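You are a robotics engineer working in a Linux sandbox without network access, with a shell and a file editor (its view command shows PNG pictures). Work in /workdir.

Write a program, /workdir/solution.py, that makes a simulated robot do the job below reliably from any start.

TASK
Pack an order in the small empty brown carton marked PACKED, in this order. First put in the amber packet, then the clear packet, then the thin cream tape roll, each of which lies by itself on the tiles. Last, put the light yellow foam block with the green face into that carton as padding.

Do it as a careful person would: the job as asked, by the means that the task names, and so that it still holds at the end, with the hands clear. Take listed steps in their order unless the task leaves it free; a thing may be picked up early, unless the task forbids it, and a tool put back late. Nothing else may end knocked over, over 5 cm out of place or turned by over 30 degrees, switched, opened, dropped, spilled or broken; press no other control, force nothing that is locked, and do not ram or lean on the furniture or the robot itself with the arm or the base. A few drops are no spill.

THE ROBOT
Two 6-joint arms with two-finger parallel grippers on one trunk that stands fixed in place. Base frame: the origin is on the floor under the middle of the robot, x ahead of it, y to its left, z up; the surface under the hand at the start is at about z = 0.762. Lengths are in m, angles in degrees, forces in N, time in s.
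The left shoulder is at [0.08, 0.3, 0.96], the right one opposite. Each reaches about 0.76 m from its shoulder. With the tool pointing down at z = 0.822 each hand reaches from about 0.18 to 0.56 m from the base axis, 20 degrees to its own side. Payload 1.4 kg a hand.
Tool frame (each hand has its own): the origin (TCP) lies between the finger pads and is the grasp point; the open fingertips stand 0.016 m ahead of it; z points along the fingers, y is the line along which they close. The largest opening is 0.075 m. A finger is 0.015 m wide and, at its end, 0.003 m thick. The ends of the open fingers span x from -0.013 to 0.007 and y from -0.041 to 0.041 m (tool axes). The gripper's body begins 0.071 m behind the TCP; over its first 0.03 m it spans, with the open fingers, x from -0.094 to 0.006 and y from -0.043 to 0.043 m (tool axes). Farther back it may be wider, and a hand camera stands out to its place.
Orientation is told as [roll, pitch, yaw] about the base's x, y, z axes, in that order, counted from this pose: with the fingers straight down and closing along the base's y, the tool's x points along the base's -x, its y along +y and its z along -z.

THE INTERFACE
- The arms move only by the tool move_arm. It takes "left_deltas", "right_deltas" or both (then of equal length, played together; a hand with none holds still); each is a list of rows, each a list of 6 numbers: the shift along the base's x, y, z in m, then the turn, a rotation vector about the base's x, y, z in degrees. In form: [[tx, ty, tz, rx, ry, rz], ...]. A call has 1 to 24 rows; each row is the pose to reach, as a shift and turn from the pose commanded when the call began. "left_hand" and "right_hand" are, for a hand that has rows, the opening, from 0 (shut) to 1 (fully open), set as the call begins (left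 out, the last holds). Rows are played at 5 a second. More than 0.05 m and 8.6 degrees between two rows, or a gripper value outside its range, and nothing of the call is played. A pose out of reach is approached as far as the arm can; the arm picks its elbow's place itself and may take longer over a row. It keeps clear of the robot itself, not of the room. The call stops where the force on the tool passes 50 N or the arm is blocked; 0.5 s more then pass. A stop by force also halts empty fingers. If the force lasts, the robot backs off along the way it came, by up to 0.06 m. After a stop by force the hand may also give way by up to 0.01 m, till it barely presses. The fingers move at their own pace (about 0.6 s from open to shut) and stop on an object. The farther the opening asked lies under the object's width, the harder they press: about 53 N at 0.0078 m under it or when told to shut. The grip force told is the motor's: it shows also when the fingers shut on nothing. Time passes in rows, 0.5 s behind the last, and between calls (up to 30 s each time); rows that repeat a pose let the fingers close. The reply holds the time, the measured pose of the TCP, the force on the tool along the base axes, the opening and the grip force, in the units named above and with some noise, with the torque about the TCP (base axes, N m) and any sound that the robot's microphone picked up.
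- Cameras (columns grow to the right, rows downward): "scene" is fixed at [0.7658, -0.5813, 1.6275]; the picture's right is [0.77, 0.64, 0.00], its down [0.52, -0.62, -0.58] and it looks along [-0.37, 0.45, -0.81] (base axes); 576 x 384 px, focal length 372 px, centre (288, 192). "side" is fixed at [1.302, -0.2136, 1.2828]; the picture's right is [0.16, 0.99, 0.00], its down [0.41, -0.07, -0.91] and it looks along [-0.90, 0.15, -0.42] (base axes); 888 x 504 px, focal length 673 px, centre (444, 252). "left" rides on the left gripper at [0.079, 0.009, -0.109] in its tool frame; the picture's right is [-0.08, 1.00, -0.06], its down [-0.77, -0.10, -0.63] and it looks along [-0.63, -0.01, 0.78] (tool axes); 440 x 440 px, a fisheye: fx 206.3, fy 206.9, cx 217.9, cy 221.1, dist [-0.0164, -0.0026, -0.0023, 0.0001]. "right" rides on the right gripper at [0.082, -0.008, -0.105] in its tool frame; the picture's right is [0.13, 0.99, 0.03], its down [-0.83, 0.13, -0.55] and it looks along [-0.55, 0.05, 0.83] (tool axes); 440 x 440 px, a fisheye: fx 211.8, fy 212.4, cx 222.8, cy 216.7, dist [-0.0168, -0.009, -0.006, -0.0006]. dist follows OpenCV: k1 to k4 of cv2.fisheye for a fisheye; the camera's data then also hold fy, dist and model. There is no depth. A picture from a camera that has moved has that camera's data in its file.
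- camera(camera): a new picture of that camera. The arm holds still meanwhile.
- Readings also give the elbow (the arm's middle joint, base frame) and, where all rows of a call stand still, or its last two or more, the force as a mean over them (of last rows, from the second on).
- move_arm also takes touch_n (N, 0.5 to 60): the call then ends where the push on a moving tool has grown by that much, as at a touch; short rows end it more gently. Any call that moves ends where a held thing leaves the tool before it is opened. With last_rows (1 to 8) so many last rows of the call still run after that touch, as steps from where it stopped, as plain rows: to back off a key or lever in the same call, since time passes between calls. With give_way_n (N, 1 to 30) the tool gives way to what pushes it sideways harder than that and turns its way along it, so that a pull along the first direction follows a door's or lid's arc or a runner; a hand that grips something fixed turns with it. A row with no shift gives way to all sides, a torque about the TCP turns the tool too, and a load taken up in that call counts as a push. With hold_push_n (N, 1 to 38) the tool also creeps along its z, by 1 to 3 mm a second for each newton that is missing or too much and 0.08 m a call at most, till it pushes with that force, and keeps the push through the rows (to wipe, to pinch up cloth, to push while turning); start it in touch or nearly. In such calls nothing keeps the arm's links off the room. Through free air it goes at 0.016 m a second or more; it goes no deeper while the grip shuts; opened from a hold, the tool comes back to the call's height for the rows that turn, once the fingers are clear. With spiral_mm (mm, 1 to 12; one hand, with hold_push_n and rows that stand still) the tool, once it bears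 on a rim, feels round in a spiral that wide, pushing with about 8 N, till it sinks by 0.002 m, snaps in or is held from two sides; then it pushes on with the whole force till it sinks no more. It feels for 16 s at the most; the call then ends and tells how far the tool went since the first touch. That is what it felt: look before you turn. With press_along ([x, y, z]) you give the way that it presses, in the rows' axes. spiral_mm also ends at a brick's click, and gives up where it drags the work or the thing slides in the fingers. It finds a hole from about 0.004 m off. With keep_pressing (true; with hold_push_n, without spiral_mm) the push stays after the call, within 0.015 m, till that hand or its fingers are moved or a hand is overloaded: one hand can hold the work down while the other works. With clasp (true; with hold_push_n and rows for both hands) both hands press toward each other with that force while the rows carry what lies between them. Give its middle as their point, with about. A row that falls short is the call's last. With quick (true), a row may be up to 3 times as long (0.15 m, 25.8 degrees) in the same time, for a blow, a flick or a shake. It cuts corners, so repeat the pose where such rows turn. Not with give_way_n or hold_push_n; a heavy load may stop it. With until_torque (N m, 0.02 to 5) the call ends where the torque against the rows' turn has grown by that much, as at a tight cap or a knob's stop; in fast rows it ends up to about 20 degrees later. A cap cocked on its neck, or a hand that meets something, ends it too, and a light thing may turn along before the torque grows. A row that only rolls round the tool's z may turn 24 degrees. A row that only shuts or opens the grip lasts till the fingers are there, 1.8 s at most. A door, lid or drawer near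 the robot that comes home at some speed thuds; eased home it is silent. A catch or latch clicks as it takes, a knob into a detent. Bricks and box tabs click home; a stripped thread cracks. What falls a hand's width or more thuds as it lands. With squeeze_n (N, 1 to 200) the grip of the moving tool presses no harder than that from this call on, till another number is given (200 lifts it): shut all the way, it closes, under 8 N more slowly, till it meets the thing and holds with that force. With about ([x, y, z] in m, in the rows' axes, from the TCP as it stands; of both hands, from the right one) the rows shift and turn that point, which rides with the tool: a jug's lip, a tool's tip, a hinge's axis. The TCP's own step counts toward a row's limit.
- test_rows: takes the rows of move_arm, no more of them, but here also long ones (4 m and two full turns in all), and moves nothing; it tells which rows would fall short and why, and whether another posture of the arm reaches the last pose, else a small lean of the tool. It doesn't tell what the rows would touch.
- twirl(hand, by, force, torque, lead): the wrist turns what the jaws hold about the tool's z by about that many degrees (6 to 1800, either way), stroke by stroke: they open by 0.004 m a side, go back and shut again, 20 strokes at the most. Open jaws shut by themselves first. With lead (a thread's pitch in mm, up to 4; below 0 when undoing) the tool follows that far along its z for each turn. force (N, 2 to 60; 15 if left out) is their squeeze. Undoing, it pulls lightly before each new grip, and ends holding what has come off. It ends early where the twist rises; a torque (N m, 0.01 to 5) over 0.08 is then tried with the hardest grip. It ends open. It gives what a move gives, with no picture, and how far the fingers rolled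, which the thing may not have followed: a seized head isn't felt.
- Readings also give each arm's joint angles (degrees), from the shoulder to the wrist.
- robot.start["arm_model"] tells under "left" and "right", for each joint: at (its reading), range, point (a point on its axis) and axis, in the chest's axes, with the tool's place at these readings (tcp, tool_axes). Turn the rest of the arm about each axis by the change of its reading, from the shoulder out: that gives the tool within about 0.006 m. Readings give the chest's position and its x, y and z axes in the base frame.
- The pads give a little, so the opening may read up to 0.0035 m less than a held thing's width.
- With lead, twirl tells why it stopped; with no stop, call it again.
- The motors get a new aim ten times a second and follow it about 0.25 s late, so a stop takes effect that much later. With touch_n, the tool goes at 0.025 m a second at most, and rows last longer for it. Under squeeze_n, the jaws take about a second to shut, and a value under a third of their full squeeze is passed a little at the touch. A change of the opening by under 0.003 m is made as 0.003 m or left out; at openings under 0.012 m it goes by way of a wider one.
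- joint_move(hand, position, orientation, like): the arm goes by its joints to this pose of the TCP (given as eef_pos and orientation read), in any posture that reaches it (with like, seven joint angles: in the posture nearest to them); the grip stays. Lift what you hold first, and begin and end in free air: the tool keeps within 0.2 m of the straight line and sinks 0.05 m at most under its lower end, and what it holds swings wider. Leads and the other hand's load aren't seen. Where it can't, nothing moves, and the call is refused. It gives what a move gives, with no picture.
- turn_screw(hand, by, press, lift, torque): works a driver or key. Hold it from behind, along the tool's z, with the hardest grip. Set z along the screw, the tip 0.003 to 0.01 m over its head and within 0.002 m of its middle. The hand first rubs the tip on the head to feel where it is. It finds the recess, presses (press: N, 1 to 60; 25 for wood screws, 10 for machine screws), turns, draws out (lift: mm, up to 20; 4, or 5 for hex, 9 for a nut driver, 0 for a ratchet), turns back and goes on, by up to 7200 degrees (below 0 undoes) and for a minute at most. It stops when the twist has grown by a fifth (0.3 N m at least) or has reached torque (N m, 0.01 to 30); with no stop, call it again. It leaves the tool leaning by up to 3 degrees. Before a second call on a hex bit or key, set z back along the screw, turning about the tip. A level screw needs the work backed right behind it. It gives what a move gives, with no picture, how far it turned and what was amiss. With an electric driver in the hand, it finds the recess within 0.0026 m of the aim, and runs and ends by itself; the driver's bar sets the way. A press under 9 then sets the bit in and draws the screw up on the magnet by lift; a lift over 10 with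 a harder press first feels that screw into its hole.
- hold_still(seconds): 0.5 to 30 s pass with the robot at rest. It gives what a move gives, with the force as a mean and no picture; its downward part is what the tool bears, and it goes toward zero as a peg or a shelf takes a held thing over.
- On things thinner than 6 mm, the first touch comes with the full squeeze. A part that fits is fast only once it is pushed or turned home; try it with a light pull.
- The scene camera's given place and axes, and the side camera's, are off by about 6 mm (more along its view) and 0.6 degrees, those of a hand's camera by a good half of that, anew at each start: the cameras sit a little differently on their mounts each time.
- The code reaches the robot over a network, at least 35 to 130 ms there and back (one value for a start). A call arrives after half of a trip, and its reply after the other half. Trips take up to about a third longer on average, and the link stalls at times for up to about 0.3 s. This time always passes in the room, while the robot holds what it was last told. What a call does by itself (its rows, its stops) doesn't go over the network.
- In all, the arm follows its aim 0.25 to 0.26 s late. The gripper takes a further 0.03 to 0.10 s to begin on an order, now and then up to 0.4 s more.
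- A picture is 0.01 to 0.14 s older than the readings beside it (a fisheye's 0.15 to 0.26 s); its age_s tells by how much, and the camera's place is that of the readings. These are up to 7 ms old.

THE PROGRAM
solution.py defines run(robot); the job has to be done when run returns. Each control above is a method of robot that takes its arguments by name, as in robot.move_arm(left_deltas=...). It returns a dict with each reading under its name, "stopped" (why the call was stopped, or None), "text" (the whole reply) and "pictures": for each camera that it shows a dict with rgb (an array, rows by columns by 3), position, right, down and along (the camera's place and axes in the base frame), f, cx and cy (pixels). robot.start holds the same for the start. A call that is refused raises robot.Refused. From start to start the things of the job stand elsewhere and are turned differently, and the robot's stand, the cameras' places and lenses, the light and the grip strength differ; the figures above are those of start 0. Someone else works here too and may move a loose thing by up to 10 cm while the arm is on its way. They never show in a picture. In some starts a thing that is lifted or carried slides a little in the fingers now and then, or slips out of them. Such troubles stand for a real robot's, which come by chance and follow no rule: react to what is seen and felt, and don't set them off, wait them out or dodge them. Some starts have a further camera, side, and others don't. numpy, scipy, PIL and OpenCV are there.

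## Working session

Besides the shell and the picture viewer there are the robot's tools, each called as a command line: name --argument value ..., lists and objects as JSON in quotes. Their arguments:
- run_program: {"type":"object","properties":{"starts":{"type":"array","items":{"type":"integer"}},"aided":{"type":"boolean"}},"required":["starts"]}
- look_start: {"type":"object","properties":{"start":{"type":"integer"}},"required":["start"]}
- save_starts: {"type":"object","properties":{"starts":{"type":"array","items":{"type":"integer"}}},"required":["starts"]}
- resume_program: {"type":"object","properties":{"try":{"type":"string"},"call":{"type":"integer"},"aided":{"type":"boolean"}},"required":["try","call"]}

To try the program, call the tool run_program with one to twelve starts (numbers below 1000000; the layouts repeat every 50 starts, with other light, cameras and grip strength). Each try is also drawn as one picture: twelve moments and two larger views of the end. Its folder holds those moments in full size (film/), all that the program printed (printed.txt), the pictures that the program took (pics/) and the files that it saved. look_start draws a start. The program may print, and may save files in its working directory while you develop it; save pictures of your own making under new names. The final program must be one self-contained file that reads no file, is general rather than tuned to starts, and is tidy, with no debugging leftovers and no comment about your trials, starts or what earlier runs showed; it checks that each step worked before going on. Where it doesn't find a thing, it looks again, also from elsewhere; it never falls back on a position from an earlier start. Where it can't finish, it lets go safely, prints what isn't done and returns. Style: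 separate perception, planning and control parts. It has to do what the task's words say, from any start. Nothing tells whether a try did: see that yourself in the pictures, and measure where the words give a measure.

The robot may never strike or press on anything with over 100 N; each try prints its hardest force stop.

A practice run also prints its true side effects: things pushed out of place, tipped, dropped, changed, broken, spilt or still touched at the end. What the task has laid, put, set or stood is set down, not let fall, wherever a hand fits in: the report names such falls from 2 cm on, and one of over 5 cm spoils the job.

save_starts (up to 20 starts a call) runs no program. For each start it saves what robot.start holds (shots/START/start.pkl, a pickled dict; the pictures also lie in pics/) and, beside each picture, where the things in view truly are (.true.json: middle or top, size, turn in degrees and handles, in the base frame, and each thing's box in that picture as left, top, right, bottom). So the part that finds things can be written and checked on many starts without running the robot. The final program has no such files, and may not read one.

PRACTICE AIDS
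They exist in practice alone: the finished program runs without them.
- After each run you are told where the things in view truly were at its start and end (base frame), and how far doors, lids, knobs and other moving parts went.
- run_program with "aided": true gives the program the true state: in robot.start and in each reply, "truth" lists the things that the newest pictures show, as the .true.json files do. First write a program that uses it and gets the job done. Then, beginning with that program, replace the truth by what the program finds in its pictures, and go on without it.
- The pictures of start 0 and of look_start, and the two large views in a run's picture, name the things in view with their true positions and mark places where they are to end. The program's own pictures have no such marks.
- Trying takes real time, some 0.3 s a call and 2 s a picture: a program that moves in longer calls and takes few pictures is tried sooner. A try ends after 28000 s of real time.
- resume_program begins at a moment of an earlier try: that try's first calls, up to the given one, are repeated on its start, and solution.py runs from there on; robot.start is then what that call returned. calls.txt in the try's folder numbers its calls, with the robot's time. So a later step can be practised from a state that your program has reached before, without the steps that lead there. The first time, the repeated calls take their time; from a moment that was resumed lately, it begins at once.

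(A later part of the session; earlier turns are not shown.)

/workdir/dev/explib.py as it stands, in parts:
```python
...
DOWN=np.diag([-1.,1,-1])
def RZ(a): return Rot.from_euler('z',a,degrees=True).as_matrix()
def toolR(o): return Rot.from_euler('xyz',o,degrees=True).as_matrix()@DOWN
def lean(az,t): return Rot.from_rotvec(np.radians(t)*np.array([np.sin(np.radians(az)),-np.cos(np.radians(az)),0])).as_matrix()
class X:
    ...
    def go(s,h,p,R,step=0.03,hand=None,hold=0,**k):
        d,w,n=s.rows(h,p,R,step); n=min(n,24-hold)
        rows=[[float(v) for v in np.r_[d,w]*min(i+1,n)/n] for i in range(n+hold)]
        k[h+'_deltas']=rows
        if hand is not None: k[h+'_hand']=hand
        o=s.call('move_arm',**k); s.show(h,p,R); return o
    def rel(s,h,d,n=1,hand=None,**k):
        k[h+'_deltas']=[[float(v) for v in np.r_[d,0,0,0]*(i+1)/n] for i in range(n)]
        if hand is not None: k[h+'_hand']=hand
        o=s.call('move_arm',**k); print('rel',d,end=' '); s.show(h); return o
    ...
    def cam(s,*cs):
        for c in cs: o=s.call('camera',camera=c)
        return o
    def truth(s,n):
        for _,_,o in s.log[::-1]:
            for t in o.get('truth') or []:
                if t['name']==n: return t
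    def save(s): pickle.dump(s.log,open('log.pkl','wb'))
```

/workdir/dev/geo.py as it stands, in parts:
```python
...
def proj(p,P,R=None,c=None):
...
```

```bash
cd /workdir/runs/002_start0; ls . pics film; grep -vE "^(left_|right_|chest|t: )" printed.txt | cut -c1-900; head -12 calls.txt | cut -c1-200
```

```text
.:
calls.txt
film
film.png
log.pkl
pics
printed.txt
solution.py

film:
00_0s.png
01_6s.png
02_6s.png
03_11s.png
04_17s.png
05_22s.png
06_22s.png
07_32s.png
08_34s.png
09_39s.png
10_39s.png
11_43s.png

pics:
000_left.json
000_left.png
000_right.json
000_right.png
000_scene.json
000_scene.png
000_side.json
000_side.png
007_left.json
007_left.png
008_side.json
008_side.png
011_left.json
011_left.png
014_left.json
014_left.png
015_side.json
015_side.png
041_left.json
041_left.png
042_side.json
042_side.png
045_left.json
045_left.png
046_side.json
046_side.png
048_left.json
048_left.png
049_side.json
049_side.png
050_scene.json
050_scene.png
055_left.json
055_left.png
056_side.json
056_side.png
<class 'list'> [{'name': 'amber tab packet', 'centre': [0.573, 0.142, 0.771], 'size': [0.1, 0.066, 0.017], 'yaw': -108.0, 'tilt': 0, 'foot_top_z': [0.762, 0.779]}, {'name': 'dispatch carton', 'centre': [0.666, -0.176, 0.812], 'size': [0.27, 0.21, 0.1], 'yaw': -15.0, 'tilt': 0, 'foot_top_z': [0.762, 0.862]}, {'name
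0 0.78 0.44 {'stopped': None, 'text': "left hand would fall short: row 13, 14, 15, 16 (row 13: the arm can't take that pose from this posture; short by 0.011 m and 0.0 degrees; no clear posture reaches the last pose from here; it does with the tool turned by [0.0, -15.0, 0.0] degrees about the base axes)", 'left hand would fall short': "row 13, 14, 15, 16 (row 13: the arm can't take that pose from this posture; short by 0.011 m and 0.0 degrees; no clear posture reaches the last pose from here; it does with the tool turned by [0.0, -15.0, 0.0] degrees about the base axes)", 'pictures': {}}
30 0.78 0.56 {'stopped': None, 'text': 'left hand would fall short: row 13, 14, 15, 16 (row 13: the arm is stretched; short by 0.005 m and 0.0 degrees; no clear posture reaches the last pose from here; it does with the tool turned by [0.0, -30.0, 0.0] degrees about the base axes)', 'left hand would fall short': 'row 13, 14, 15, 16 (row 13: the arm is stretched; short by 0.005 m and 0.0 degrees; no clear posture reaches the last pose from here; it does with the tool turned by [0.0, -30.0, 0.0] degrees about the base axes)', 'pictures': {}}
0 0.9 0.44 {'stopped': None, 'text': 'left hand would fall short: row 9, 10, 11, 12, 13, 14, 15, 16 (row 9: joint 4 at its end (1 is at the shoulder); short by 0.006 m and 0.0 degrees; no clear posture reaches the last pose from here; it does with the tool turned by [21.0, -21.0, 0.0] degrees about the base axes)', 'left hand would fall short': 'row 9, 10, 11, 12, 13, 14, 15, 16 (row 9: joint 4 at its end (1 is at the shoulder); short by 0.006 m and 0.0 degrees; no clear posture reaches the last pose from here; it does with the tool turned by [21.0, -21.0, 0.0] degrees about the base axes)', 'pictures': {}}
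0 0.98 0.44 {'stopped': None, 'text': 'left hand would fall short: row 3, 4, 5, 6, 7, 8, 9, 10, 11, 12, 13, 14, 15, 16 (row 3: joint 4 at its end (1 is at the shoulder); short by 0.011 m and 0.0 degrees; no clear posture reaches the last pose from here; it does with the tool turned by [0.0, -30.0, 0.0] degrees about the base axes)', 'left hand would fall short': 'row 3, 4, 5, 6, 7, 8, 9, 10, 11, 12, 13, 14, 15, 16 (row 3: joint 4 at its end (1 is at the shoulder); short by 0.011 m and 0.0 degrees; no clear posture reaches the last pose from here; it does with the tool turned by [0.0, -30.0, 0.0] degrees about the base axes)', 'pictures': {}}
5 t 3.4 left [0.4192 0.1212 0.9046] err [-0.8  1.2  2.6] [-0.3 -0.3  0.5] F [-9.1, 5.8, -1.7] w 0.075 0.1 None []
left joints allow a turn about the tool's z of: [70.0, -170.0]
6 t 4.2 left [0.4206 0.1202 0.9022] err [0.6 0.2 0.2] [-0.   0.1 -0.1] F [-7.7, 6.3, -1.9] w 0.075 0.0 None []
taken
dict_keys(['stopped', 'text', 'taken', 'truth', 'pictures'])
9 t 5.6 left [0.4226 0.1181 0.8453] err [ 2.6 -1.9  3.3] [-0.4 -0.3 -0.2] F [-1.6, 1.0, 2.7] w 0.075 0.1 None []
11 t 6.7 left [0.4202 0.1191 0.8073] err [ 0.2 -0.9  0.3] [ 0.   0.  -0.2] F [0.6, 0.2, 2.3] w 0.075 0.0 None []
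12 t 7.5 left [0.4203 0.1195 0.807 ] err [ 0.3 -0.5  0. ] [ 0.   0.  -0.1] F [-0.6, 0.9, 2.7] w 0.075 0.1 None []
rel [0.002, 0, 0] 15 t 8.6 left [0.4199 0.1204 0.8047]  F [-3.0, 1.0, 1.3] w 0.075 0.1 None []
rel [0.002, 0, 0] 16 t 9.4 left [0.4202 0.1207 0.8037]  F [-4.1, 1.7, 1.4] w 0.075 0.1 None []
rel [0.002, 0, 0] 17 t 10.2 left [0.4217 0.1203 0.8031]  F [-3.7, 2.6, 0.4] w 0.075 0.1 None []
rel [-0.002, 0, 0] 18 t 11.0 left [0.4218 0.1196 0.8032]  F [0.6, -0.7, -0.5] w 0.075 0.0 None []
rel [-0.002, 0, 0] 19 t 11.8 left [0.4201 0.12   0.8021]  F [2.0, -0.4, 1.4] w 0.075 0.1 None []
rel [-0.002, 0, 0] 20 t 12.6 left [0.4173 0.1213 0.7999]  F [1.9, -1.0, 1.1] w 0.075 0.1 None []
rel [0, 0.002, 0] 21 t 13.4 left [0.4159 0.1227 0.7984]  F [5.9, -4.0, -1.1] w 0.075 0.2 None []
rel [0, 0.002, 0] 22 t 14.2 left [0.4155 0.1244 0.797 ]  F [1.8, -3.0, -1.5] w 0.075 0.0 None []
rel [0, 0.002, 0] 23 t 15.0 left [0.4145 0.1263 0.7961]  F [0.8, -2.2, -1.1] w 0.075 0.2 None []
rel [0, -0.002, 0] 24 t 15.8 left [0.4143 0.1259 0.7962]  F [2.7, -2.7, -0.9] w 0.075 0.1 None []
rel [0, -0.002, 0] 25 t 16.6 left [0.4137 0.1249 0.7961]  F [-1.1, 0.4, -2.4] w 0.075 0.0 None []
rel [0, -0.002, 0] 26 t 17.4 left [0.4147 0.1236 0.7973]  F [0.1, 0.2, -1.3] w 0.075 0.0 None []
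27 t 18.2 left [0.4187 0.1203 0.8035] err [-1.3  0.3 -3.5] [0.4 0.5 0.2] F [-0.3, 1.6, -1.4] w 0.075 0.1 None []
rel [0, 0, -0.004] 28 t 19.0 left [0.4199 0.1201 0.803 ]  F [-0.6, 1.4, -1.0] w 0.075 0.2 None []
rel [0, 0, -0.004] 29 t 19.9 left [0.4222 0.1184 0.8027]  F [1.0, 0.3, 0.2] w 0.075 0.1 None []
rel [0, 0, -0.004] 30 t 20.7 left [0.424  0.1173 0.8019]  F [-1.3, 0.9, 0.2] w 0.075 0.1 None []
rel [0, 0, -0.004] 31 t 21.5 left [0.4252 0.1165 0.8006]  F [0.0, -0.8, 2.5] w 0.075 0.0 None []
rel [0, 0, -0.004] 32 t 22.3 left [0.4251 0.1166 0.796 ]  F [-0.1, 0.3, 1.7] w 0.075 0.0 None []
rel [0, 0, -0.004] 33 t 23.1 left [0.425  0.1166 0.7926]  F [-1.4, 0.7, 2.0] w 0.075 0.1 None []
rel [0, 0, -0.004] 34 t 23.9 left [0.4252 0.1164 0.7879]  F [0.5, 0.3, 1.6] w 0.075 0.0 None []
rel [0, 0, -0.004] 35 t 24.7 left [0.4254 0.1162 0.7841]  F [-0.4, -0.4, 1.8] w 0.075 0.0 None []
rel [0, 0, -0.004] 36 t 25.5 left [0.4259 0.1162 0.78  ]  F [0.5, 0.0, 2.2] w 0.075 0.2 None []
rel [0, 0, 0] 39 t 31.9 left [0.425  0.1168 0.7796]  F [0.4, -0.9, 2.5] w 0.0051 13.1 None []
left joints allow a turn about the tool's z of: [70.0, -170.0]
rel [0, 0, 0.1] 42 t 34.0 left [0.4205 0.1201 0.8669]  F [-1.0, -0.2, -2.7] w 0.0048 13.5 None []
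{'name': 'clear tab packet', 'centre': [0.421, 0.122, 0.854], 'corners': [[0.45, 0.081, 0.845], [0.439, 0.168, 0.851], [0.383, 0.153, 0.85], [0.434, 0.072, 0.844]], 'top_z': 0.87}
rel [0, 0, -0.11] 46 t 39.3 left [0.4253 0.118  0.7807]  F [-0.3, 0.9, 0.4] w 0.0051 13.1 stopped in row 20 (left hand): the force on the tool changed by as much as was asked; the commanded pose now lies on the row's line, as far along as the tool got []
left joints allow a turn about the tool's z of: [70.0, -170.0]
stopped in row 20 (left hand): the force on the tool changed by as much as was asked; the commanded pose now lies on the row's line, as far along as the tool got
rel [0, 0, 0] 47 t 40.5 left [0.4241 0.1176 0.7815]  F [-2.1, 1.5, 0.3] w 0.075 0.2 None []
rel [0, 0, 0.1] 48 t 42.3 left [0.4218 0.1197 0.8728]  F [2.8, -2.0, -1.4] w 0.075 0.1 None []
1 0.1 s test_rows
2 0.2 s test_rows
3 0.3 s test_rows
4 0.4 s test_rows
5 3.4 s move_arm
6 4.2 s move_arm
7 4.3 s camera
8 4.4 s camera
9 5.6 s move_arm
10 5.7 s camera
11 6.7 s move_arm
12 7.5 s move_arm
```

View /workdir/runs/002_start0/film.png

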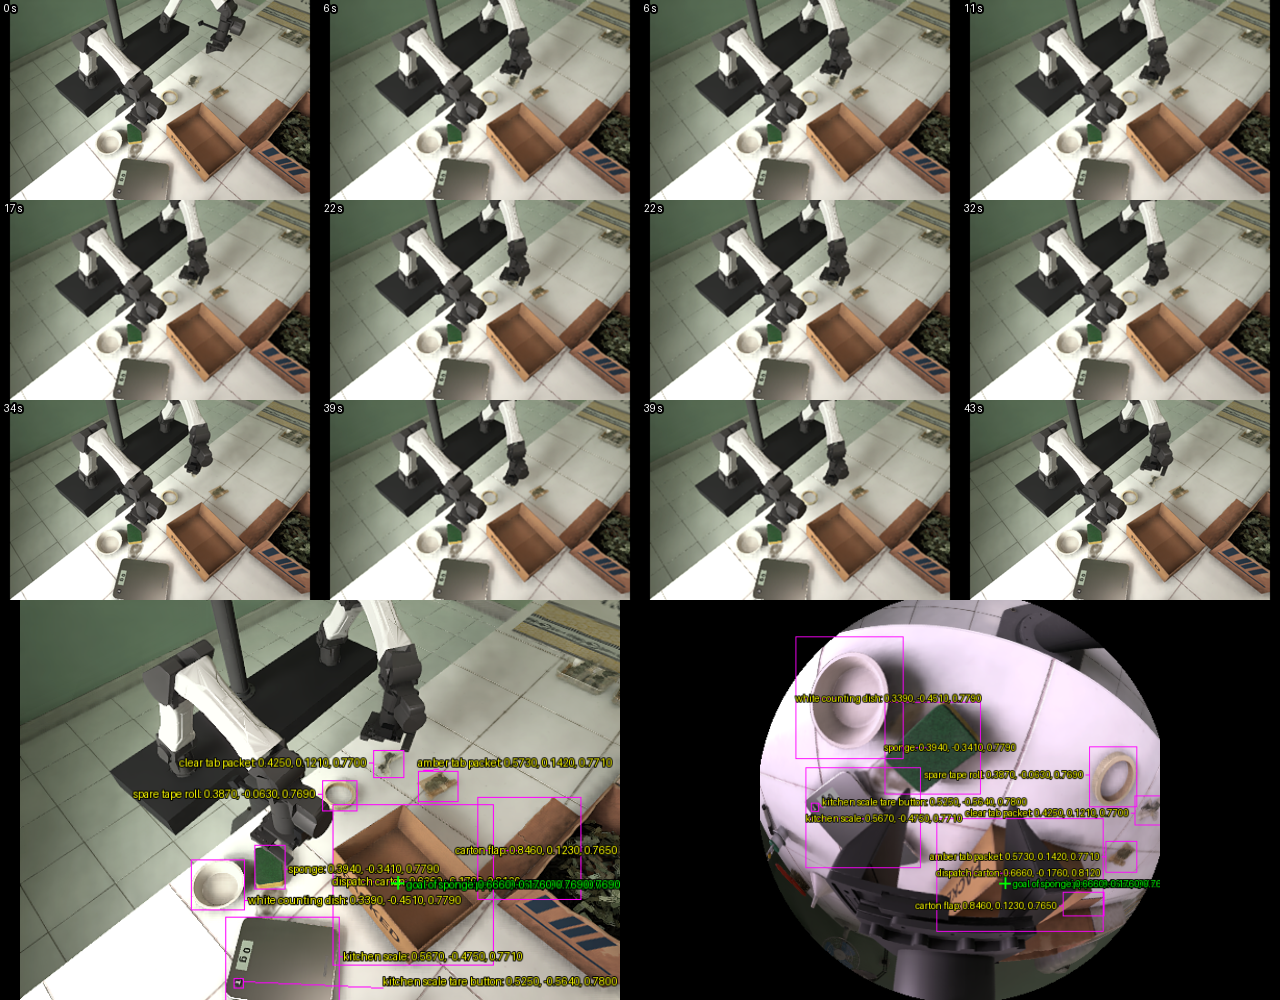

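```bash
cd /workdir; cat > dev/mont.py <<'E'
import sys
from PIL import Image, ImageDraw
def mont(files,out,cols=4,size=440,crop=None):
    rows=(len(files)+cols-1)//cols
    M=Image.new('RGB',(cols*size,rows*size))
    for i,f in enumerate(files):
        im=Image.open(f) if isinstance(f,str) else Image.fromarray(f)
        if crop: im=im.crop(crop)
        s=size/max(im.size); im=im.resize((int(im.size[0]*s),int(im.size[1]*s)),Image.BICUBIC)
        if isinstance(f,str): ImageDraw.Draw(im).text((2,2),f.split('/')[-1],fill=(255,0,0))
        M.paste(im,((i%cols)*size,(i//cols)*size))
    M.save(out)
if __name__=='__main__':
    mont(sys.argv[4:],'/workdir/dev/m.png',int(sys.argv[1]),int(sys.argv[2]),eval(sys.argv[3]))
E
python3 dev/mont.py 3 500 "(90,70,350,330)" runs/002_start0/pics/0{11,14,41,45,48,55}_left.png
```

```text
(no output)
```

View /workdir/dev/m.png

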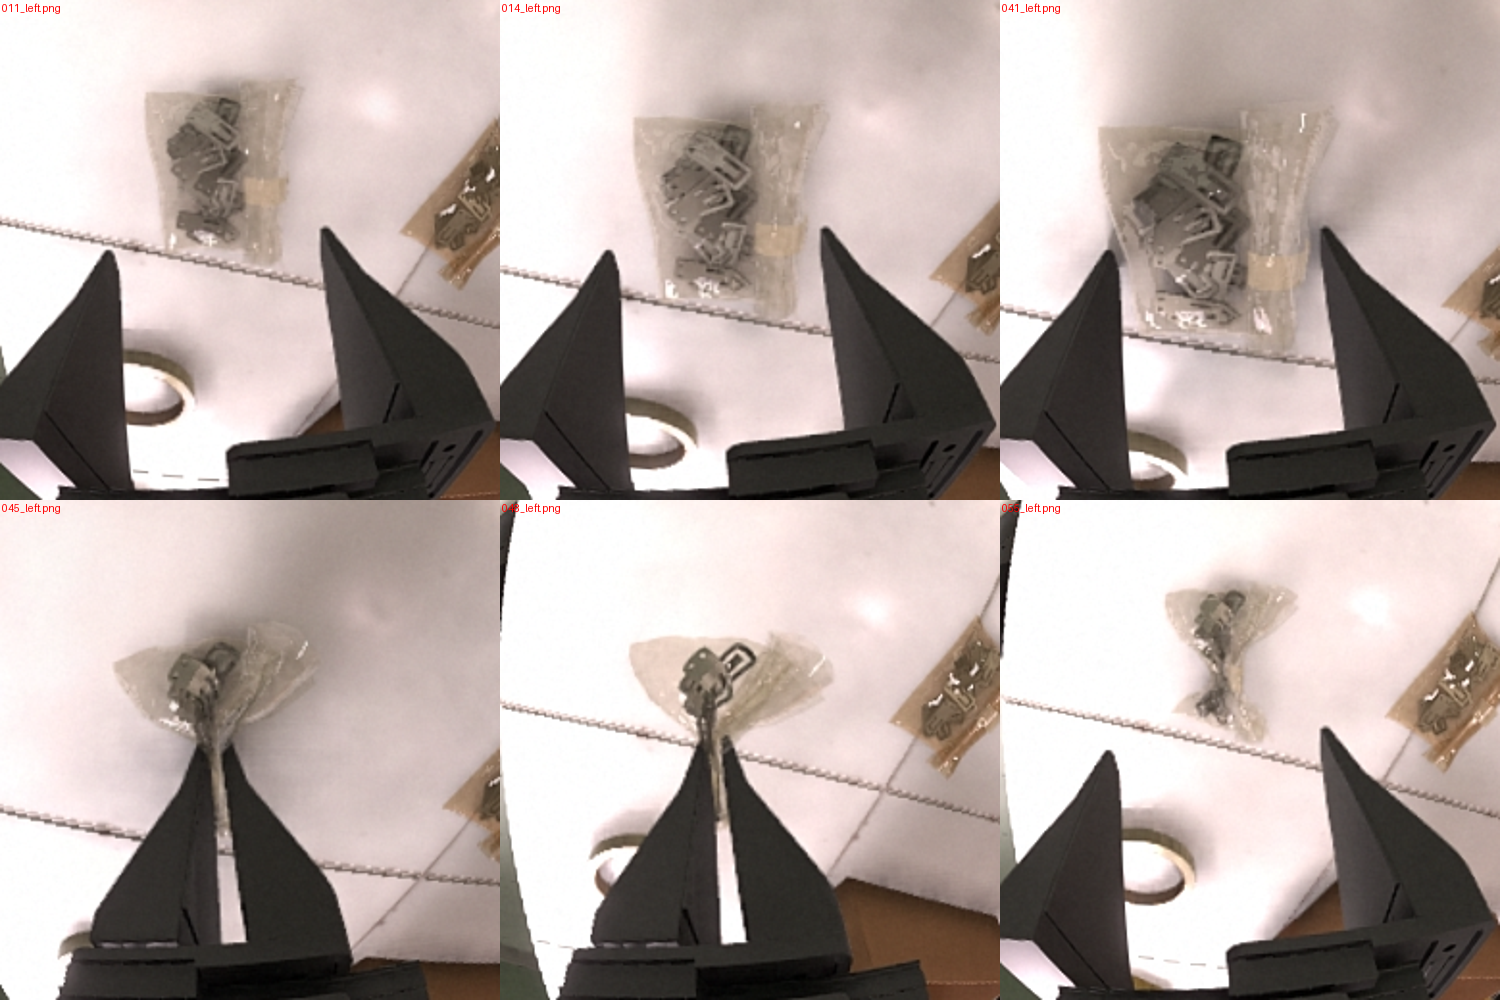

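```bash
cd /workdir/dev; cat > kin0.py <<'E'
from explib import *
from geo import *
import cv2
d=pickle.load(open('/workdir/shots/0/start.pkl','rb'))
for h in('left','right'):
    m=d['arm_model'][h]; P=np.array(m['point']);A=np.array(m['axis']);T=np.array(m['tool_axes']).T
    print(np.linalg.norm(P[3]-P[1]),np.linalg.norm(P[4]-P[3]),np.degrees(np.arctan2((P[3]-P[1])[0],(P[3]-P[1])[2])),np.degrees(np.arctan2((P[4]-P[3])[0],(P[4]-P[3])[2])),m['at'])
    W=P[6]+A[6]*((P[5]-P[6])@A[6]); print('W',W,'tool',(W-m['tcp'])@T,'J4',(P[4]-W)@T)
def box(x,y,z): return np.array([[a,b,c] for a in x for b in y for c in z])
def parts(w):
    o=[]
    for s in(-1,1):
        o.append(np.r_[box([-.013,.007],[s*w/2,s*(w/2+.003)],[.016]),box([-.045,.007],[s*w/2,s*(w/2+.024)],[-.05])])
        o.append(box([-.094,.007],[s*w/2,s*(w/2+.028)],[-.05,-.071]))
    o.append(box([-.094,.006],[-.043,.043],[-.066,-.101]))
    o.append(np.array([[-.044+.03*np.cos(a),.03*np.sin(a),z] for a in np.arange(0,6.28,.4) for z in(-.08,-.19)]))
    return o
tiles=[]
for s in range(12):
  d=pickle.load(open(f'/workdir/shots/{s}/start.pkl','rb')); p=d['pictures']['side']
  h='left' if s%2==0 else 'right'
  tcp=np.array(d[h+'_eef_pos']); R=toolR(d[h+'_orientation'])
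  c=tcp+[0.01,0,0.08]; u,v=proj(p,c); z=np.linalg.norm(c-p['position']); r=0.14*p['f']/z
  k=200/r; M=np.array([[k,0,200-k*u],[0,k,200-k*v]])
  im=cv2.warpAffine((255*(p['rgb']/255)**.6).astype(np.uint8),M,(400,400),flags=cv2.INTER_CUBIC)
  for q in parts(0.075):
    uv=proj(p,tcp+q@R.T)@M[:,:2].T+M[:,2]
    cv2.polylines(im,[cv2.convexHull(uv.astype(np.int32))],True,(255,0,0),1)
  uv=proj(p,d['pictures'][h]['position'])@M[:,:2].T+M[:,2]; cv2.circle(im,tuple(uv.astype(int)),3,(0,255,0),-1)
  print(h,(d['pictures'][h]['position']-tcp)@R,d['pictures'][h]['along']@R,d['pictures'][h]['f'])
  tiles.append(im)
from mont import mont
mont(tiles,'m.png',4,400)
E
python3 kin0.py
```

```text
0.26399304915091987 0.2522586767586003 26.817411101546092 106.39466747312743 [-0.23, 26.82, 0.0, 93.33, 60.03, 89.58, -0.27]
W [0.4409 0.3016 0.0904] tool [-0.044   0.0001 -0.1663] J4 [ 0.     -0.0006 -0.074 ]
0.2640372132863093 0.2522586767586003 26.788255151070036 106.39466747312741 [-0.23, 26.79, 0.0, 93.37, 59.92, 90.38, -0.27]
W [ 0.4409 -0.3015  0.0905] tool [-0.044   0.     -0.1663] J4 [-0.     -0.0005 -0.074 ]
left [ 0.078   0.0086 -0.1078] [-0.6279 -0.0076  0.7783] 206.3
right [ 0.0896 -0.0011 -0.1106] [-0.5384  0.0969  0.8372] 199.8
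left [ 0.0803  0.0115 -0.1043] [-0.6437 -0.039   0.7644] 211.9
right [ 0.0862 -0.0113 -0.1092] [-0.6058  0.0067  0.7956] 217.0
left [ 0.0813  0.006  -0.1074] [-0.5556 -0.0448  0.8303] 206.0
right [ 0.0839 -0.0101 -0.1069] [-0.6092  0.0988  0.7868] 201.3
left [ 0.0824  0.0059 -0.1085] [-0.5956 -0.0817  0.7991] 198.6
right [ 0.0866 -0.0076 -0.1112] [-0.6168  0.1117  0.7792] 215.7
left [ 0.0812  0.0071 -0.1047] [-0.6403 -0.0423  0.7669] 207.6
right [ 0.0826 -0.0124 -0.1081] [-0.6285  0.0952  0.7719] 210.9
left [ 0.0768  0.0128 -0.1064] [-0.6088 -0.0973  0.7873] 221.5
right [ 0.0835 -0.0012 -0.1074] [-0.6637  0.0366  0.747 ] 207.0
```

View /workdir/dev/m.png

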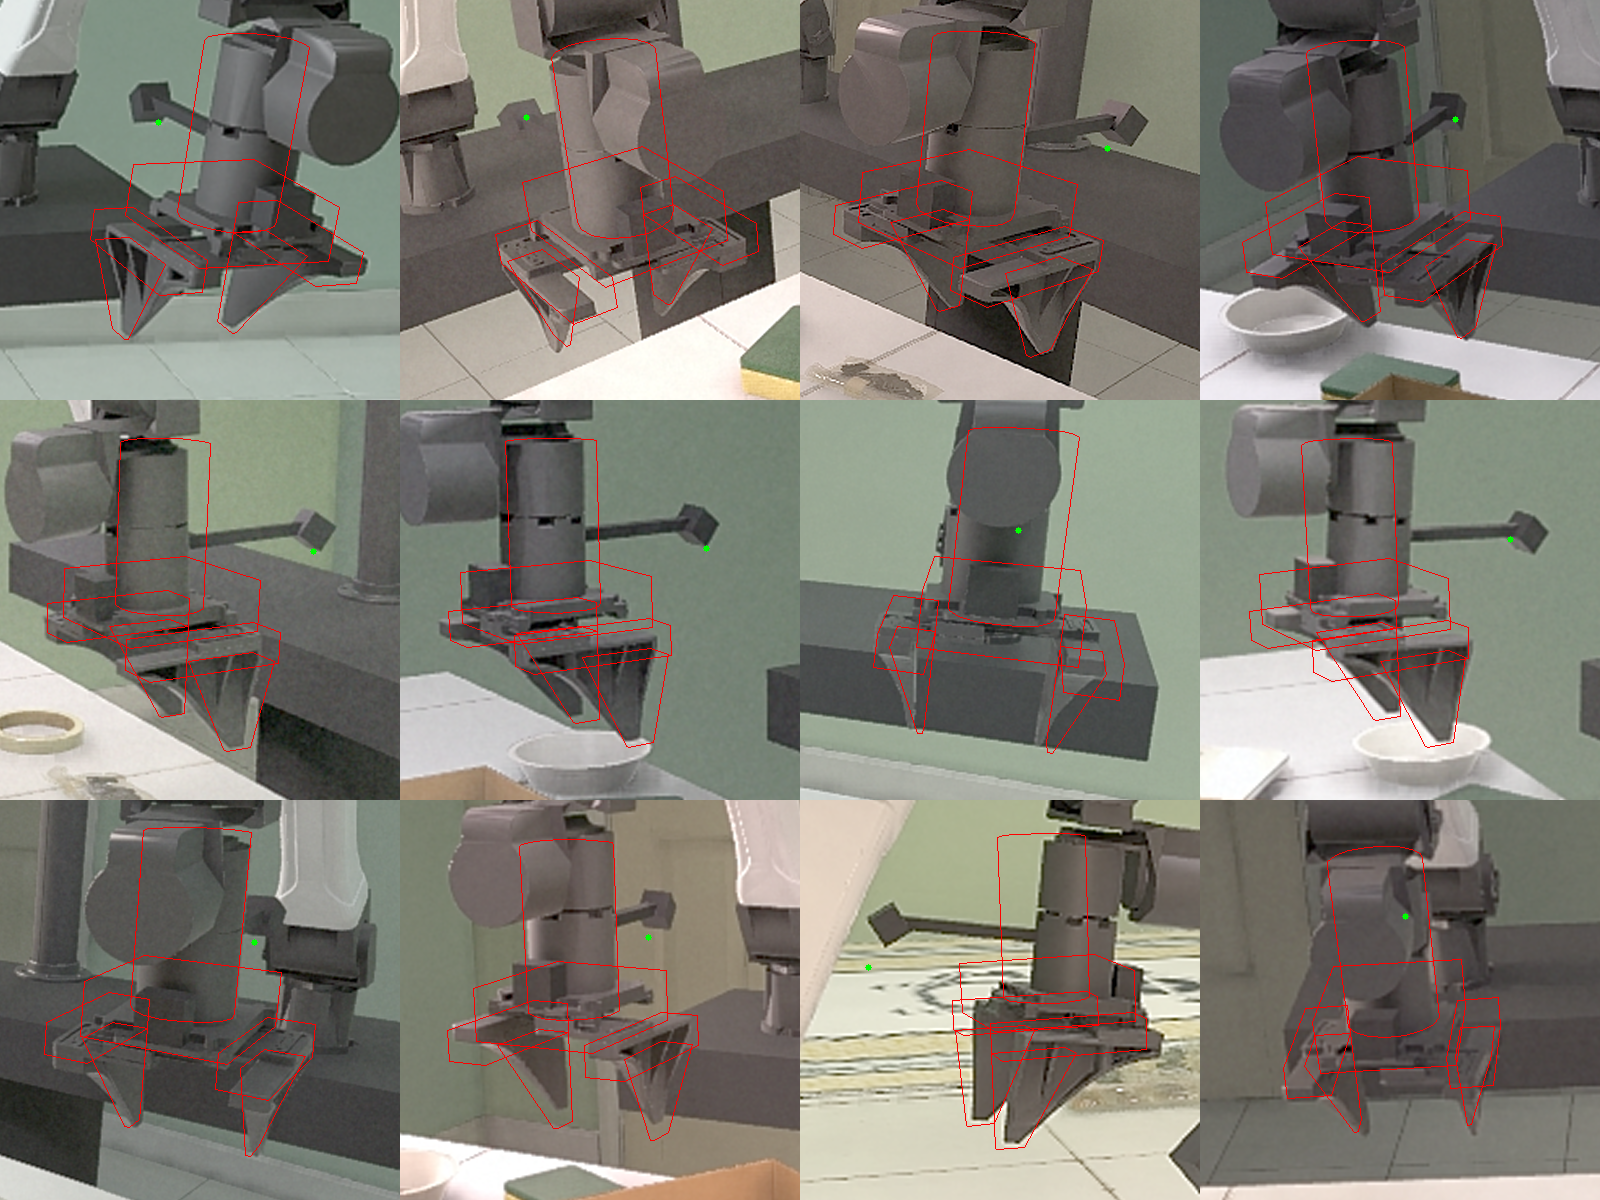

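```bash
cd /workdir/dev; cat > e2.py <<'E'
def run(robot):
    x=X(robot)
    try: body(x,robot)
    finally: x.save()
def syaw(t):
    if 'yaw' in t and 'size' in t: return t['yaw']
    c=np.array(t['corners']); a=c[1]-c[0]; b=c[2]-c[1]
    if np.hypot(*b[:2])>np.hypot(*a[:2]): a=b
    return np.degrees(np.arctan2(a[1],a[0]))
def body(x,robot):
    z0=x.truth('dispatch carton')['foot_top_z'][0]; print('table',z0,'tip contact at',z0+0.016)
    def tr(n):
        t=x.truth(n); print({k:v for k,v in t.items() if k!='box'})
    def down(h,c,R,hand):
        x.go(h,[c[0],c[1],z0+0.10],R,hand=hand,squeeze_n=200)
        x.go(h,[c[0],c[1],z0+0.06],R); x.go(h,[c[0],c[1],z0+0.06],R); x.cam(h)
        x.rel(h,[0,0,-0.066],n=12,touch_n=4)
        x.rel(h,[0,0,0.003])
    def updown(h,n):
        x.rel(h,[0,0,0.07],n=5); x.cam(h); tr(n)
        x.rel(h,[0,0,-0.068],n=6); x.rel(h,[0,0,0],hand=1 if 'roll' not in n else .5); x.rel(h,[0,0,0.08],n=5); x.cam(h); tr(n)
    h='left'; n='clear tab packet'; t=x.truth(n); c=np.array(t['centre'])
    down(h,c,RZ(t['yaw'])@DOWN,1)
    for w in (0.05,0.04,0.03): x.rel(h,[0,0,0],hand=w/0.075)
    updown(h,n)
    n='amber tab packet'; t=x.truth(n); c=np.array(t['centre'])
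    down(h,c,lean(-10,10)@RZ(t['yaw'])@DOWN,1)
    x.rel(h,[0,0,0],hand=0,squeeze_n=4);x.rel(h,[0,0,0],n=5)
    updown(h,n)
    x.go(h,[0.39,0.3,0.9],DOWN)
    h='right'; n='spare tape roll'; t=x.truth(n); c=np.array(t['centre'])
    R=RZ(70)@DOWN
    down(h,c+R[:,1]*0.04,R,0.5)
    x.rel(h,[0,0,0],hand=0,squeeze_n=12)
    updown(h,n)
    n='sponge'; t=x.truth(n); c=np.array(t['centre'])
    R=RZ((syaw(t)+70)%180-70)@DOWN
    x.go(h,[c[0],c[1],z0+0.10],R,hand=1,squeeze_n=200)
    x.go(h,[c[0],c[1],z0+0.06],R); x.go(h,[c[0],c[1],z0+0.06],R); x.cam(h)
    x.go(h,[c[0],c[1],z0+0.024],R)
    for w in (0.056,0.05,0.044): x.rel(h,[0,0,0],hand=w/0.075)
    updown(h,n)
    x.cam('left')
E
cat explib.py e2.py > ../solution.py
```

```text
(no output)
```

run_program --starts '[2,3]' --aided true

```text
start 2: the program ran to its end; ended at 79 s after 58 calls; force stops 0; side effects: none; picture: runs/003_start2/film.png
truly, at the start (base frame, m): amber tab packet middle [0.518, 0.248, 0.764], turned -96.0 degrees; dispatch carton middle [0.672, -0.076, 0.805], turned -15.0 degrees; clear tab packet middle [0.381, 0.173, 0.764], turned -74.0 degrees; spare tape roll middle [0.388, 0.005, 0.762], turned -84.0 degrees; sponge middle [0.409, -0.133, 0.771]; white counting dish middle [0.435, -0.48, 0.772], turned -77.0 degrees; kitchen scale tare button middle [0.573, -0.416, 0.775], slid to -0.0 (shut 0.0, open 0.002); kitchen scale middle [0.67, -0.433, 0.765], turned -132.0 degrees; carton flap middle [0.796, 0.283, 0.757], turned to -0.1 degrees (shut 0.0, open 80.0)
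truly, at the end (base frame, m): amber tab packet middle [0.528, 0.248, 0.764]; dispatch carton middle [0.672, -0.076, 0.805], turned -15.0 degrees; clear tab packet middle [0.386, 0.175, 0.761]; spare tape roll middle [0.388, 0.005, 0.762], turned -84.0 degrees; sponge middle [0.414, -0.136, 0.771], turned 58.0 degrees; kitchen scale tare button middle [0.573, -0.416, 0.775], slid to -0.0 (shut 0.0, open 0.002); white counting dish middle [0.435, -0.48, 0.772], turned -77.0 degrees; kitchen scale middle [0.67, -0.433, 0.765], turned -132.0 degrees; carton flap middle [0.796, 0.283, 0.757], turned to -0.1 degrees (shut 0.0, open 80.0)
truly, parts that move: kitchen scale tare button slides from 0 (shut) to 2 (open) mm: -0 at the start, -0 to -0 on the way, -0 at the end; carton flap turns from 0 (shut) to 80 (open) degrees: -0.1 at the start, -0.1 to -0.1 on the way, -0.1 at the end; right goods cupboard door turns from 0 (shut) to 100 (open) degrees: 0 at the start, 0 to 0 on the way, 0 at the end
el [0, 0, 0] 37 t 58.3 right [0.349  0.0181 0.8172]  F [-0.6, -0.4, -0.4] w 0.0 0.1 None []
rel [0, 0, 0.07] 38 t 59.9 right [0.3483 0.0177 0.879 ]  F [1.8, 0.6, -2.2] w 0.0 0.0 None []
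{'name': 'spare tape roll', 'centre': [0.388, 0.005, 0.762], 'size': [0.093, 0.093, 0.014], 'yaw': -84.0, 'tilt': 0, 'foot_top_z': [0.755, 0.769]}
rel [0, 0, -0.068] 40 t 62.0 right [0.3512 0.0217 0.8286]  F [2.1, 2.1, 2.7] w 0.0 0.0 None []
rel [0, 0, 0] 41 t 63.0 right [0.3504 0.0212 0.8263]  F [3.1, 3.3, 1.0] w 0.038 0.1 None []
rel [0, 0, 0.08] 42 t 64.6 right [0.3494 0.0199 0.8941]  F [-0.8, -1.4, -2.5] w 0.038 0.1 None []
{'name': 'spare tape roll', 'centre': [0.388, 0.005, 0.762], 'size': [0.093, 0.093, 0.014], 'yaw': -84.0, 'tilt': 0, 'foot_top_z': [0.755, 0.769]}
44 t 66.6 right [ 0.407  -0.1327  0.8576] err [-2.   0.3  2.6] [-0.3  0.2 -0.3] F [4.6, 3.7, 0.9] w 0.075 0.1 None []
45 t 67.7 right [ 0.4126 -0.1319  0.8242] err [3.6 1.1 9.2] [ 0.8 -1.3  0.2] F [1.7, 1.9, 0.3] w 0.075 0.1 None []
46 t 68.5 right [ 0.4077 -0.1342  0.8128] err [-1.3 -1.2 -2.2] [-0.   0.1  0.1] F [3.1, 1.3, -1.0] w 0.075 0.0 None []
48 t 69.7 right [ 0.4104 -0.1322  0.7821] err [1.4 0.8 3.1] [ 0.1 -0.1  0.1] F [-1.9, -0.8, 2.2] w 0.075 0.0 None []
rel [0, 0, 0] 49 t 70.7 right [ 0.4096 -0.1329  0.7808]  F [-1.7, -0.8, 1.7] w 0.055 4.9 stopped in row 1 (right hand): the held thing left the tool; the commanded pose is now the measured one []
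rel [0, 0, 0] 50 t 71.4 right [ 0.41   -0.1326  0.7812]  F [0.0, 0.2, 0.8] w 0.0484 6.6 stopped in row 1 (right hand): the held thing left the tool; the commanded pose is now the measured one []
rel [0, 0, 0] 51 t 72.3 right [ 0.4096 -0.1325  0.7813]  F [-0.2, -0.1, 0.6] w 0.043 8.1 stopped in row 1 (right hand): the held thing left the tool; the commanded pose is now the measured one []
rel [0, 0, 0.07] 52 t 74.0 right [ 0.4056 -0.1345  0.8434]  F [0.1, -0.6, -1.1] w 0.0428 7.4 None []
{'name': 'sponge', 'centre': [0.408, -0.139, 0.83], 'size': [0.095, 0.065, 0.032], 'yaw': 57.0, 'tilt': 2, 'foot_top_z': [0.812, 0.848]}
rel [0, 0, -0.068] 54 t 76.0 right [ 0.4115 -0.1318  0.7886]  F [-1.9, -0.8, 2.0] w 0.0428 7.2 None []
rel [0, 0, 0] 55 t 77.0 right [ 0.4111 -0.1314  0.7887]  F [-2.1, -1.3, 2.6] w 0.0748 0.0 None []
rel [0, 0, 0.08] 56 t 78.7 right [ 0.4077 -0.1335  0.8543]  F [-0.6, -1.2, -3.2] w 0.0748 0.1 None []
{'name': 'sponge', 'centre': [0.414, -0.136, 0.771], 'size': [0.095, 0.065, 0.032], 'yaw': 58.0, 'tilt': 0, 'foot_top_z': [0.755, 0.787]}

start 3: the program ran to its end; ended at 76 s after 58 calls; force stops 0; side effects: none; picture: runs/003_start3/film.png
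truly, at the start (base frame, m): amber tab packet middle [0.491, 0.107, 0.767], turned -109.0 degrees; dispatch carton middle [0.557, -0.173, 0.808], turned 85.0 degrees; clear tab packet middle [0.341, 0.084, 0.767], turned -80.0 degrees; spare tape roll middle [0.325, -0.092, 0.765], turned -103.0 degrees; sponge middle [0.335, -0.374, 0.774]; kitchen scale middle [0.526, -0.489, 0.767], turned -65.0 degrees; kitchen scale tare button middle [0.475, -0.576, 0.776], slid to -0.0 (shut 0.0, open 0.002); white counting dish middle [0.241, -0.538, 0.774], turned -146.0 degrees; carton flap middle [0.769, 0.114, 0.76], turned to -0.1 degrees (shut 0.0, open 80.0)
truly, at the end (base frame, m): amber tab packet middle [0.495, 0.105, 0.764]; dispatch carton middle [0.557, -0.173, 0.808], turned 85.0 degrees; clear tab packet middle [0.339, 0.095, 0.764]; spare tape roll middle [0.334, -0.091, 0.765], turned -103.0 degrees; sponge middle [0.334, -0.374, 0.774], turned 89.0 degrees; white counting dish middle [0.241, -0.538, 0.774], turned -146.0 degrees; kitchen scale middle [0.526, -0.489, 0.767], turned -65.0 degrees; kitchen scale tare button middle [0.475, -0.576, 0.776], slid to -0.0 (shut 0.0, open 0.002); carton flap middle [0.769, 0.114, 0.76], turned to -0.1 degrees (shut 0.0, open 80.0)
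truly, parts that move: kitchen scale tare button slides from 0 (shut) to 2 (open) mm: -0 at the start, -0 to -0 on the way, -0 at the end; carton flap turns from 0 (shut) to 80 (open) degrees: -0.1 at the start, -0.1 to -0.1 on the way, -0.1 at the end
 right [ 0.287  -0.0797  0.7756]  F [-0.3, -0.4, -0.2] w 0.0381 0.0 None []
rel [0, 0, 0] 37 t 55.3 right [ 0.2864 -0.0805  0.7755]  F [0.0, -0.3, 0.2] w 0.0101 19.6 None []
rel [0, 0, 0.07] 38 t 56.9 right [ 0.2861 -0.0815  0.842 ]  F [0.2, 0.6, -2.2] w 0.0101 19.9 None []
{'name': 'spare tape roll', 'centre': [0.33, -0.094, 0.831], 'size': [0.093, 0.093, 0.014], 'yaw': -103.0, 'tilt': 0, 'foot_top_z': [0.823, 0.838]}
rel [0, 0, -0.068] 40 t 58.7 right [ 0.2899 -0.0766  0.7833]  F [1.3, 2.8, 0.8] w 0.0101 19.7 None []
rel [0, 0, 0] 41 t 59.7 right [ 0.2892 -0.0771  0.7824]  F [0.0, 0.6, 2.1] w 0.0371 0.0 None []
rel [0, 0, 0.08] 42 t 61.2 right [ 0.2855 -0.082   0.8546]  F [0.2, -0.8, -2.1] w 0.0371 0.1 None []
{'name': 'spare tape roll', 'centre': [0.334, -0.091, 0.765], 'size': [0.093, 0.093, 0.014], 'yaw': -103.0, 'tilt': 0, 'foot_top_z': [0.758, 0.772]}
44 t 63.9 right [ 0.3355 -0.3716  0.8634] err [0.5 2.4 5.4] [ 0.3 -0.6 -0.4] F [-5.7, 1.3, -0.8] w 0.0749 0.1 None []
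45 t 64.8 right [ 0.3384 -0.3732  0.8208] err [3.4 0.8 2.8] [ 0.4 -0.3  0.3] F [0.3, 1.3, 1.9] w 0.0749 0.1 None []
46 t 65.6 right [ 0.3352 -0.3731  0.8176] err [ 0.2  0.9 -0.4] [ 0.3 -0.   0.3] F [-1.6, -1.1, 1.2] w 0.0749 0.1 None []
48 t 66.6 right [ 0.3361 -0.3734  0.7815] err [ 1.1  0.6 -0.5] [0.3 0.1 0. ] F [0.6, -0.4, 2.1] w 0.0749 0.1 None []
rel [0, 0, 0] 49 t 67.6 right [ 0.3342 -0.3735  0.7797]  F [1.0, 0.1, 0.2] w 0.0567 4.3 None []
rel [0, 0, 0] 50 t 68.8 right [ 0.3338 -0.3735  0.7802]  F [0.0, -0.1, 0.4] w 0.05 6.4 stopped in row 1 (right hand): the held thing left the tool; the commanded pose is now the measured one []
rel [0, 0, 0] 51 t 69.6 right [ 0.3339 -0.3734  0.7802]  F [0.2, 0.6, 0.9] w 0.042 9.1 stopped in row 1 (right hand): the held thing left the tool; the commanded pose is now the measured one []
rel [0, 0, 0.07] 52 t 71.2 right [ 0.3299 -0.3727  0.8463]  F [0.2, 0.5, -2.6] w 0.0448 7.7 None []
{'name': 'sponge', 'centre': [0.331, -0.374, 0.838], 'size': [0.095, 0.065, 0.032], 'yaw': 88.0, 'tilt': 2, 'foot_top_z': [0.821, 0.856]}
rel [0, 0, -0.068] 54 t 73.0 right [ 0.3365 -0.3741  0.7855]  F [0.2, 0.7, 2.3] w 0.0448 8.1 None []
rel [0, 0, 0] 55 t 73.9 right [ 0.3359 -0.3738  0.7851]  F [0.2, 0.3, 1.6] w 0.0745 0.1 None []
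rel [0, 0, 0.08] 56 t 75.5 right [ 0.3304 -0.3728  0.8579]  F [-1.2, 1.0, -2.5] w 0.0745 0.1 None []
{'name': 'sponge', 'centre': [0.334, -0.374, 0.774], 'size': [0.095, 0.065, 0.032], 'yaw': 89.0, 'tilt': 0, 'foot_top_z': [0.758, 0.79]}
```

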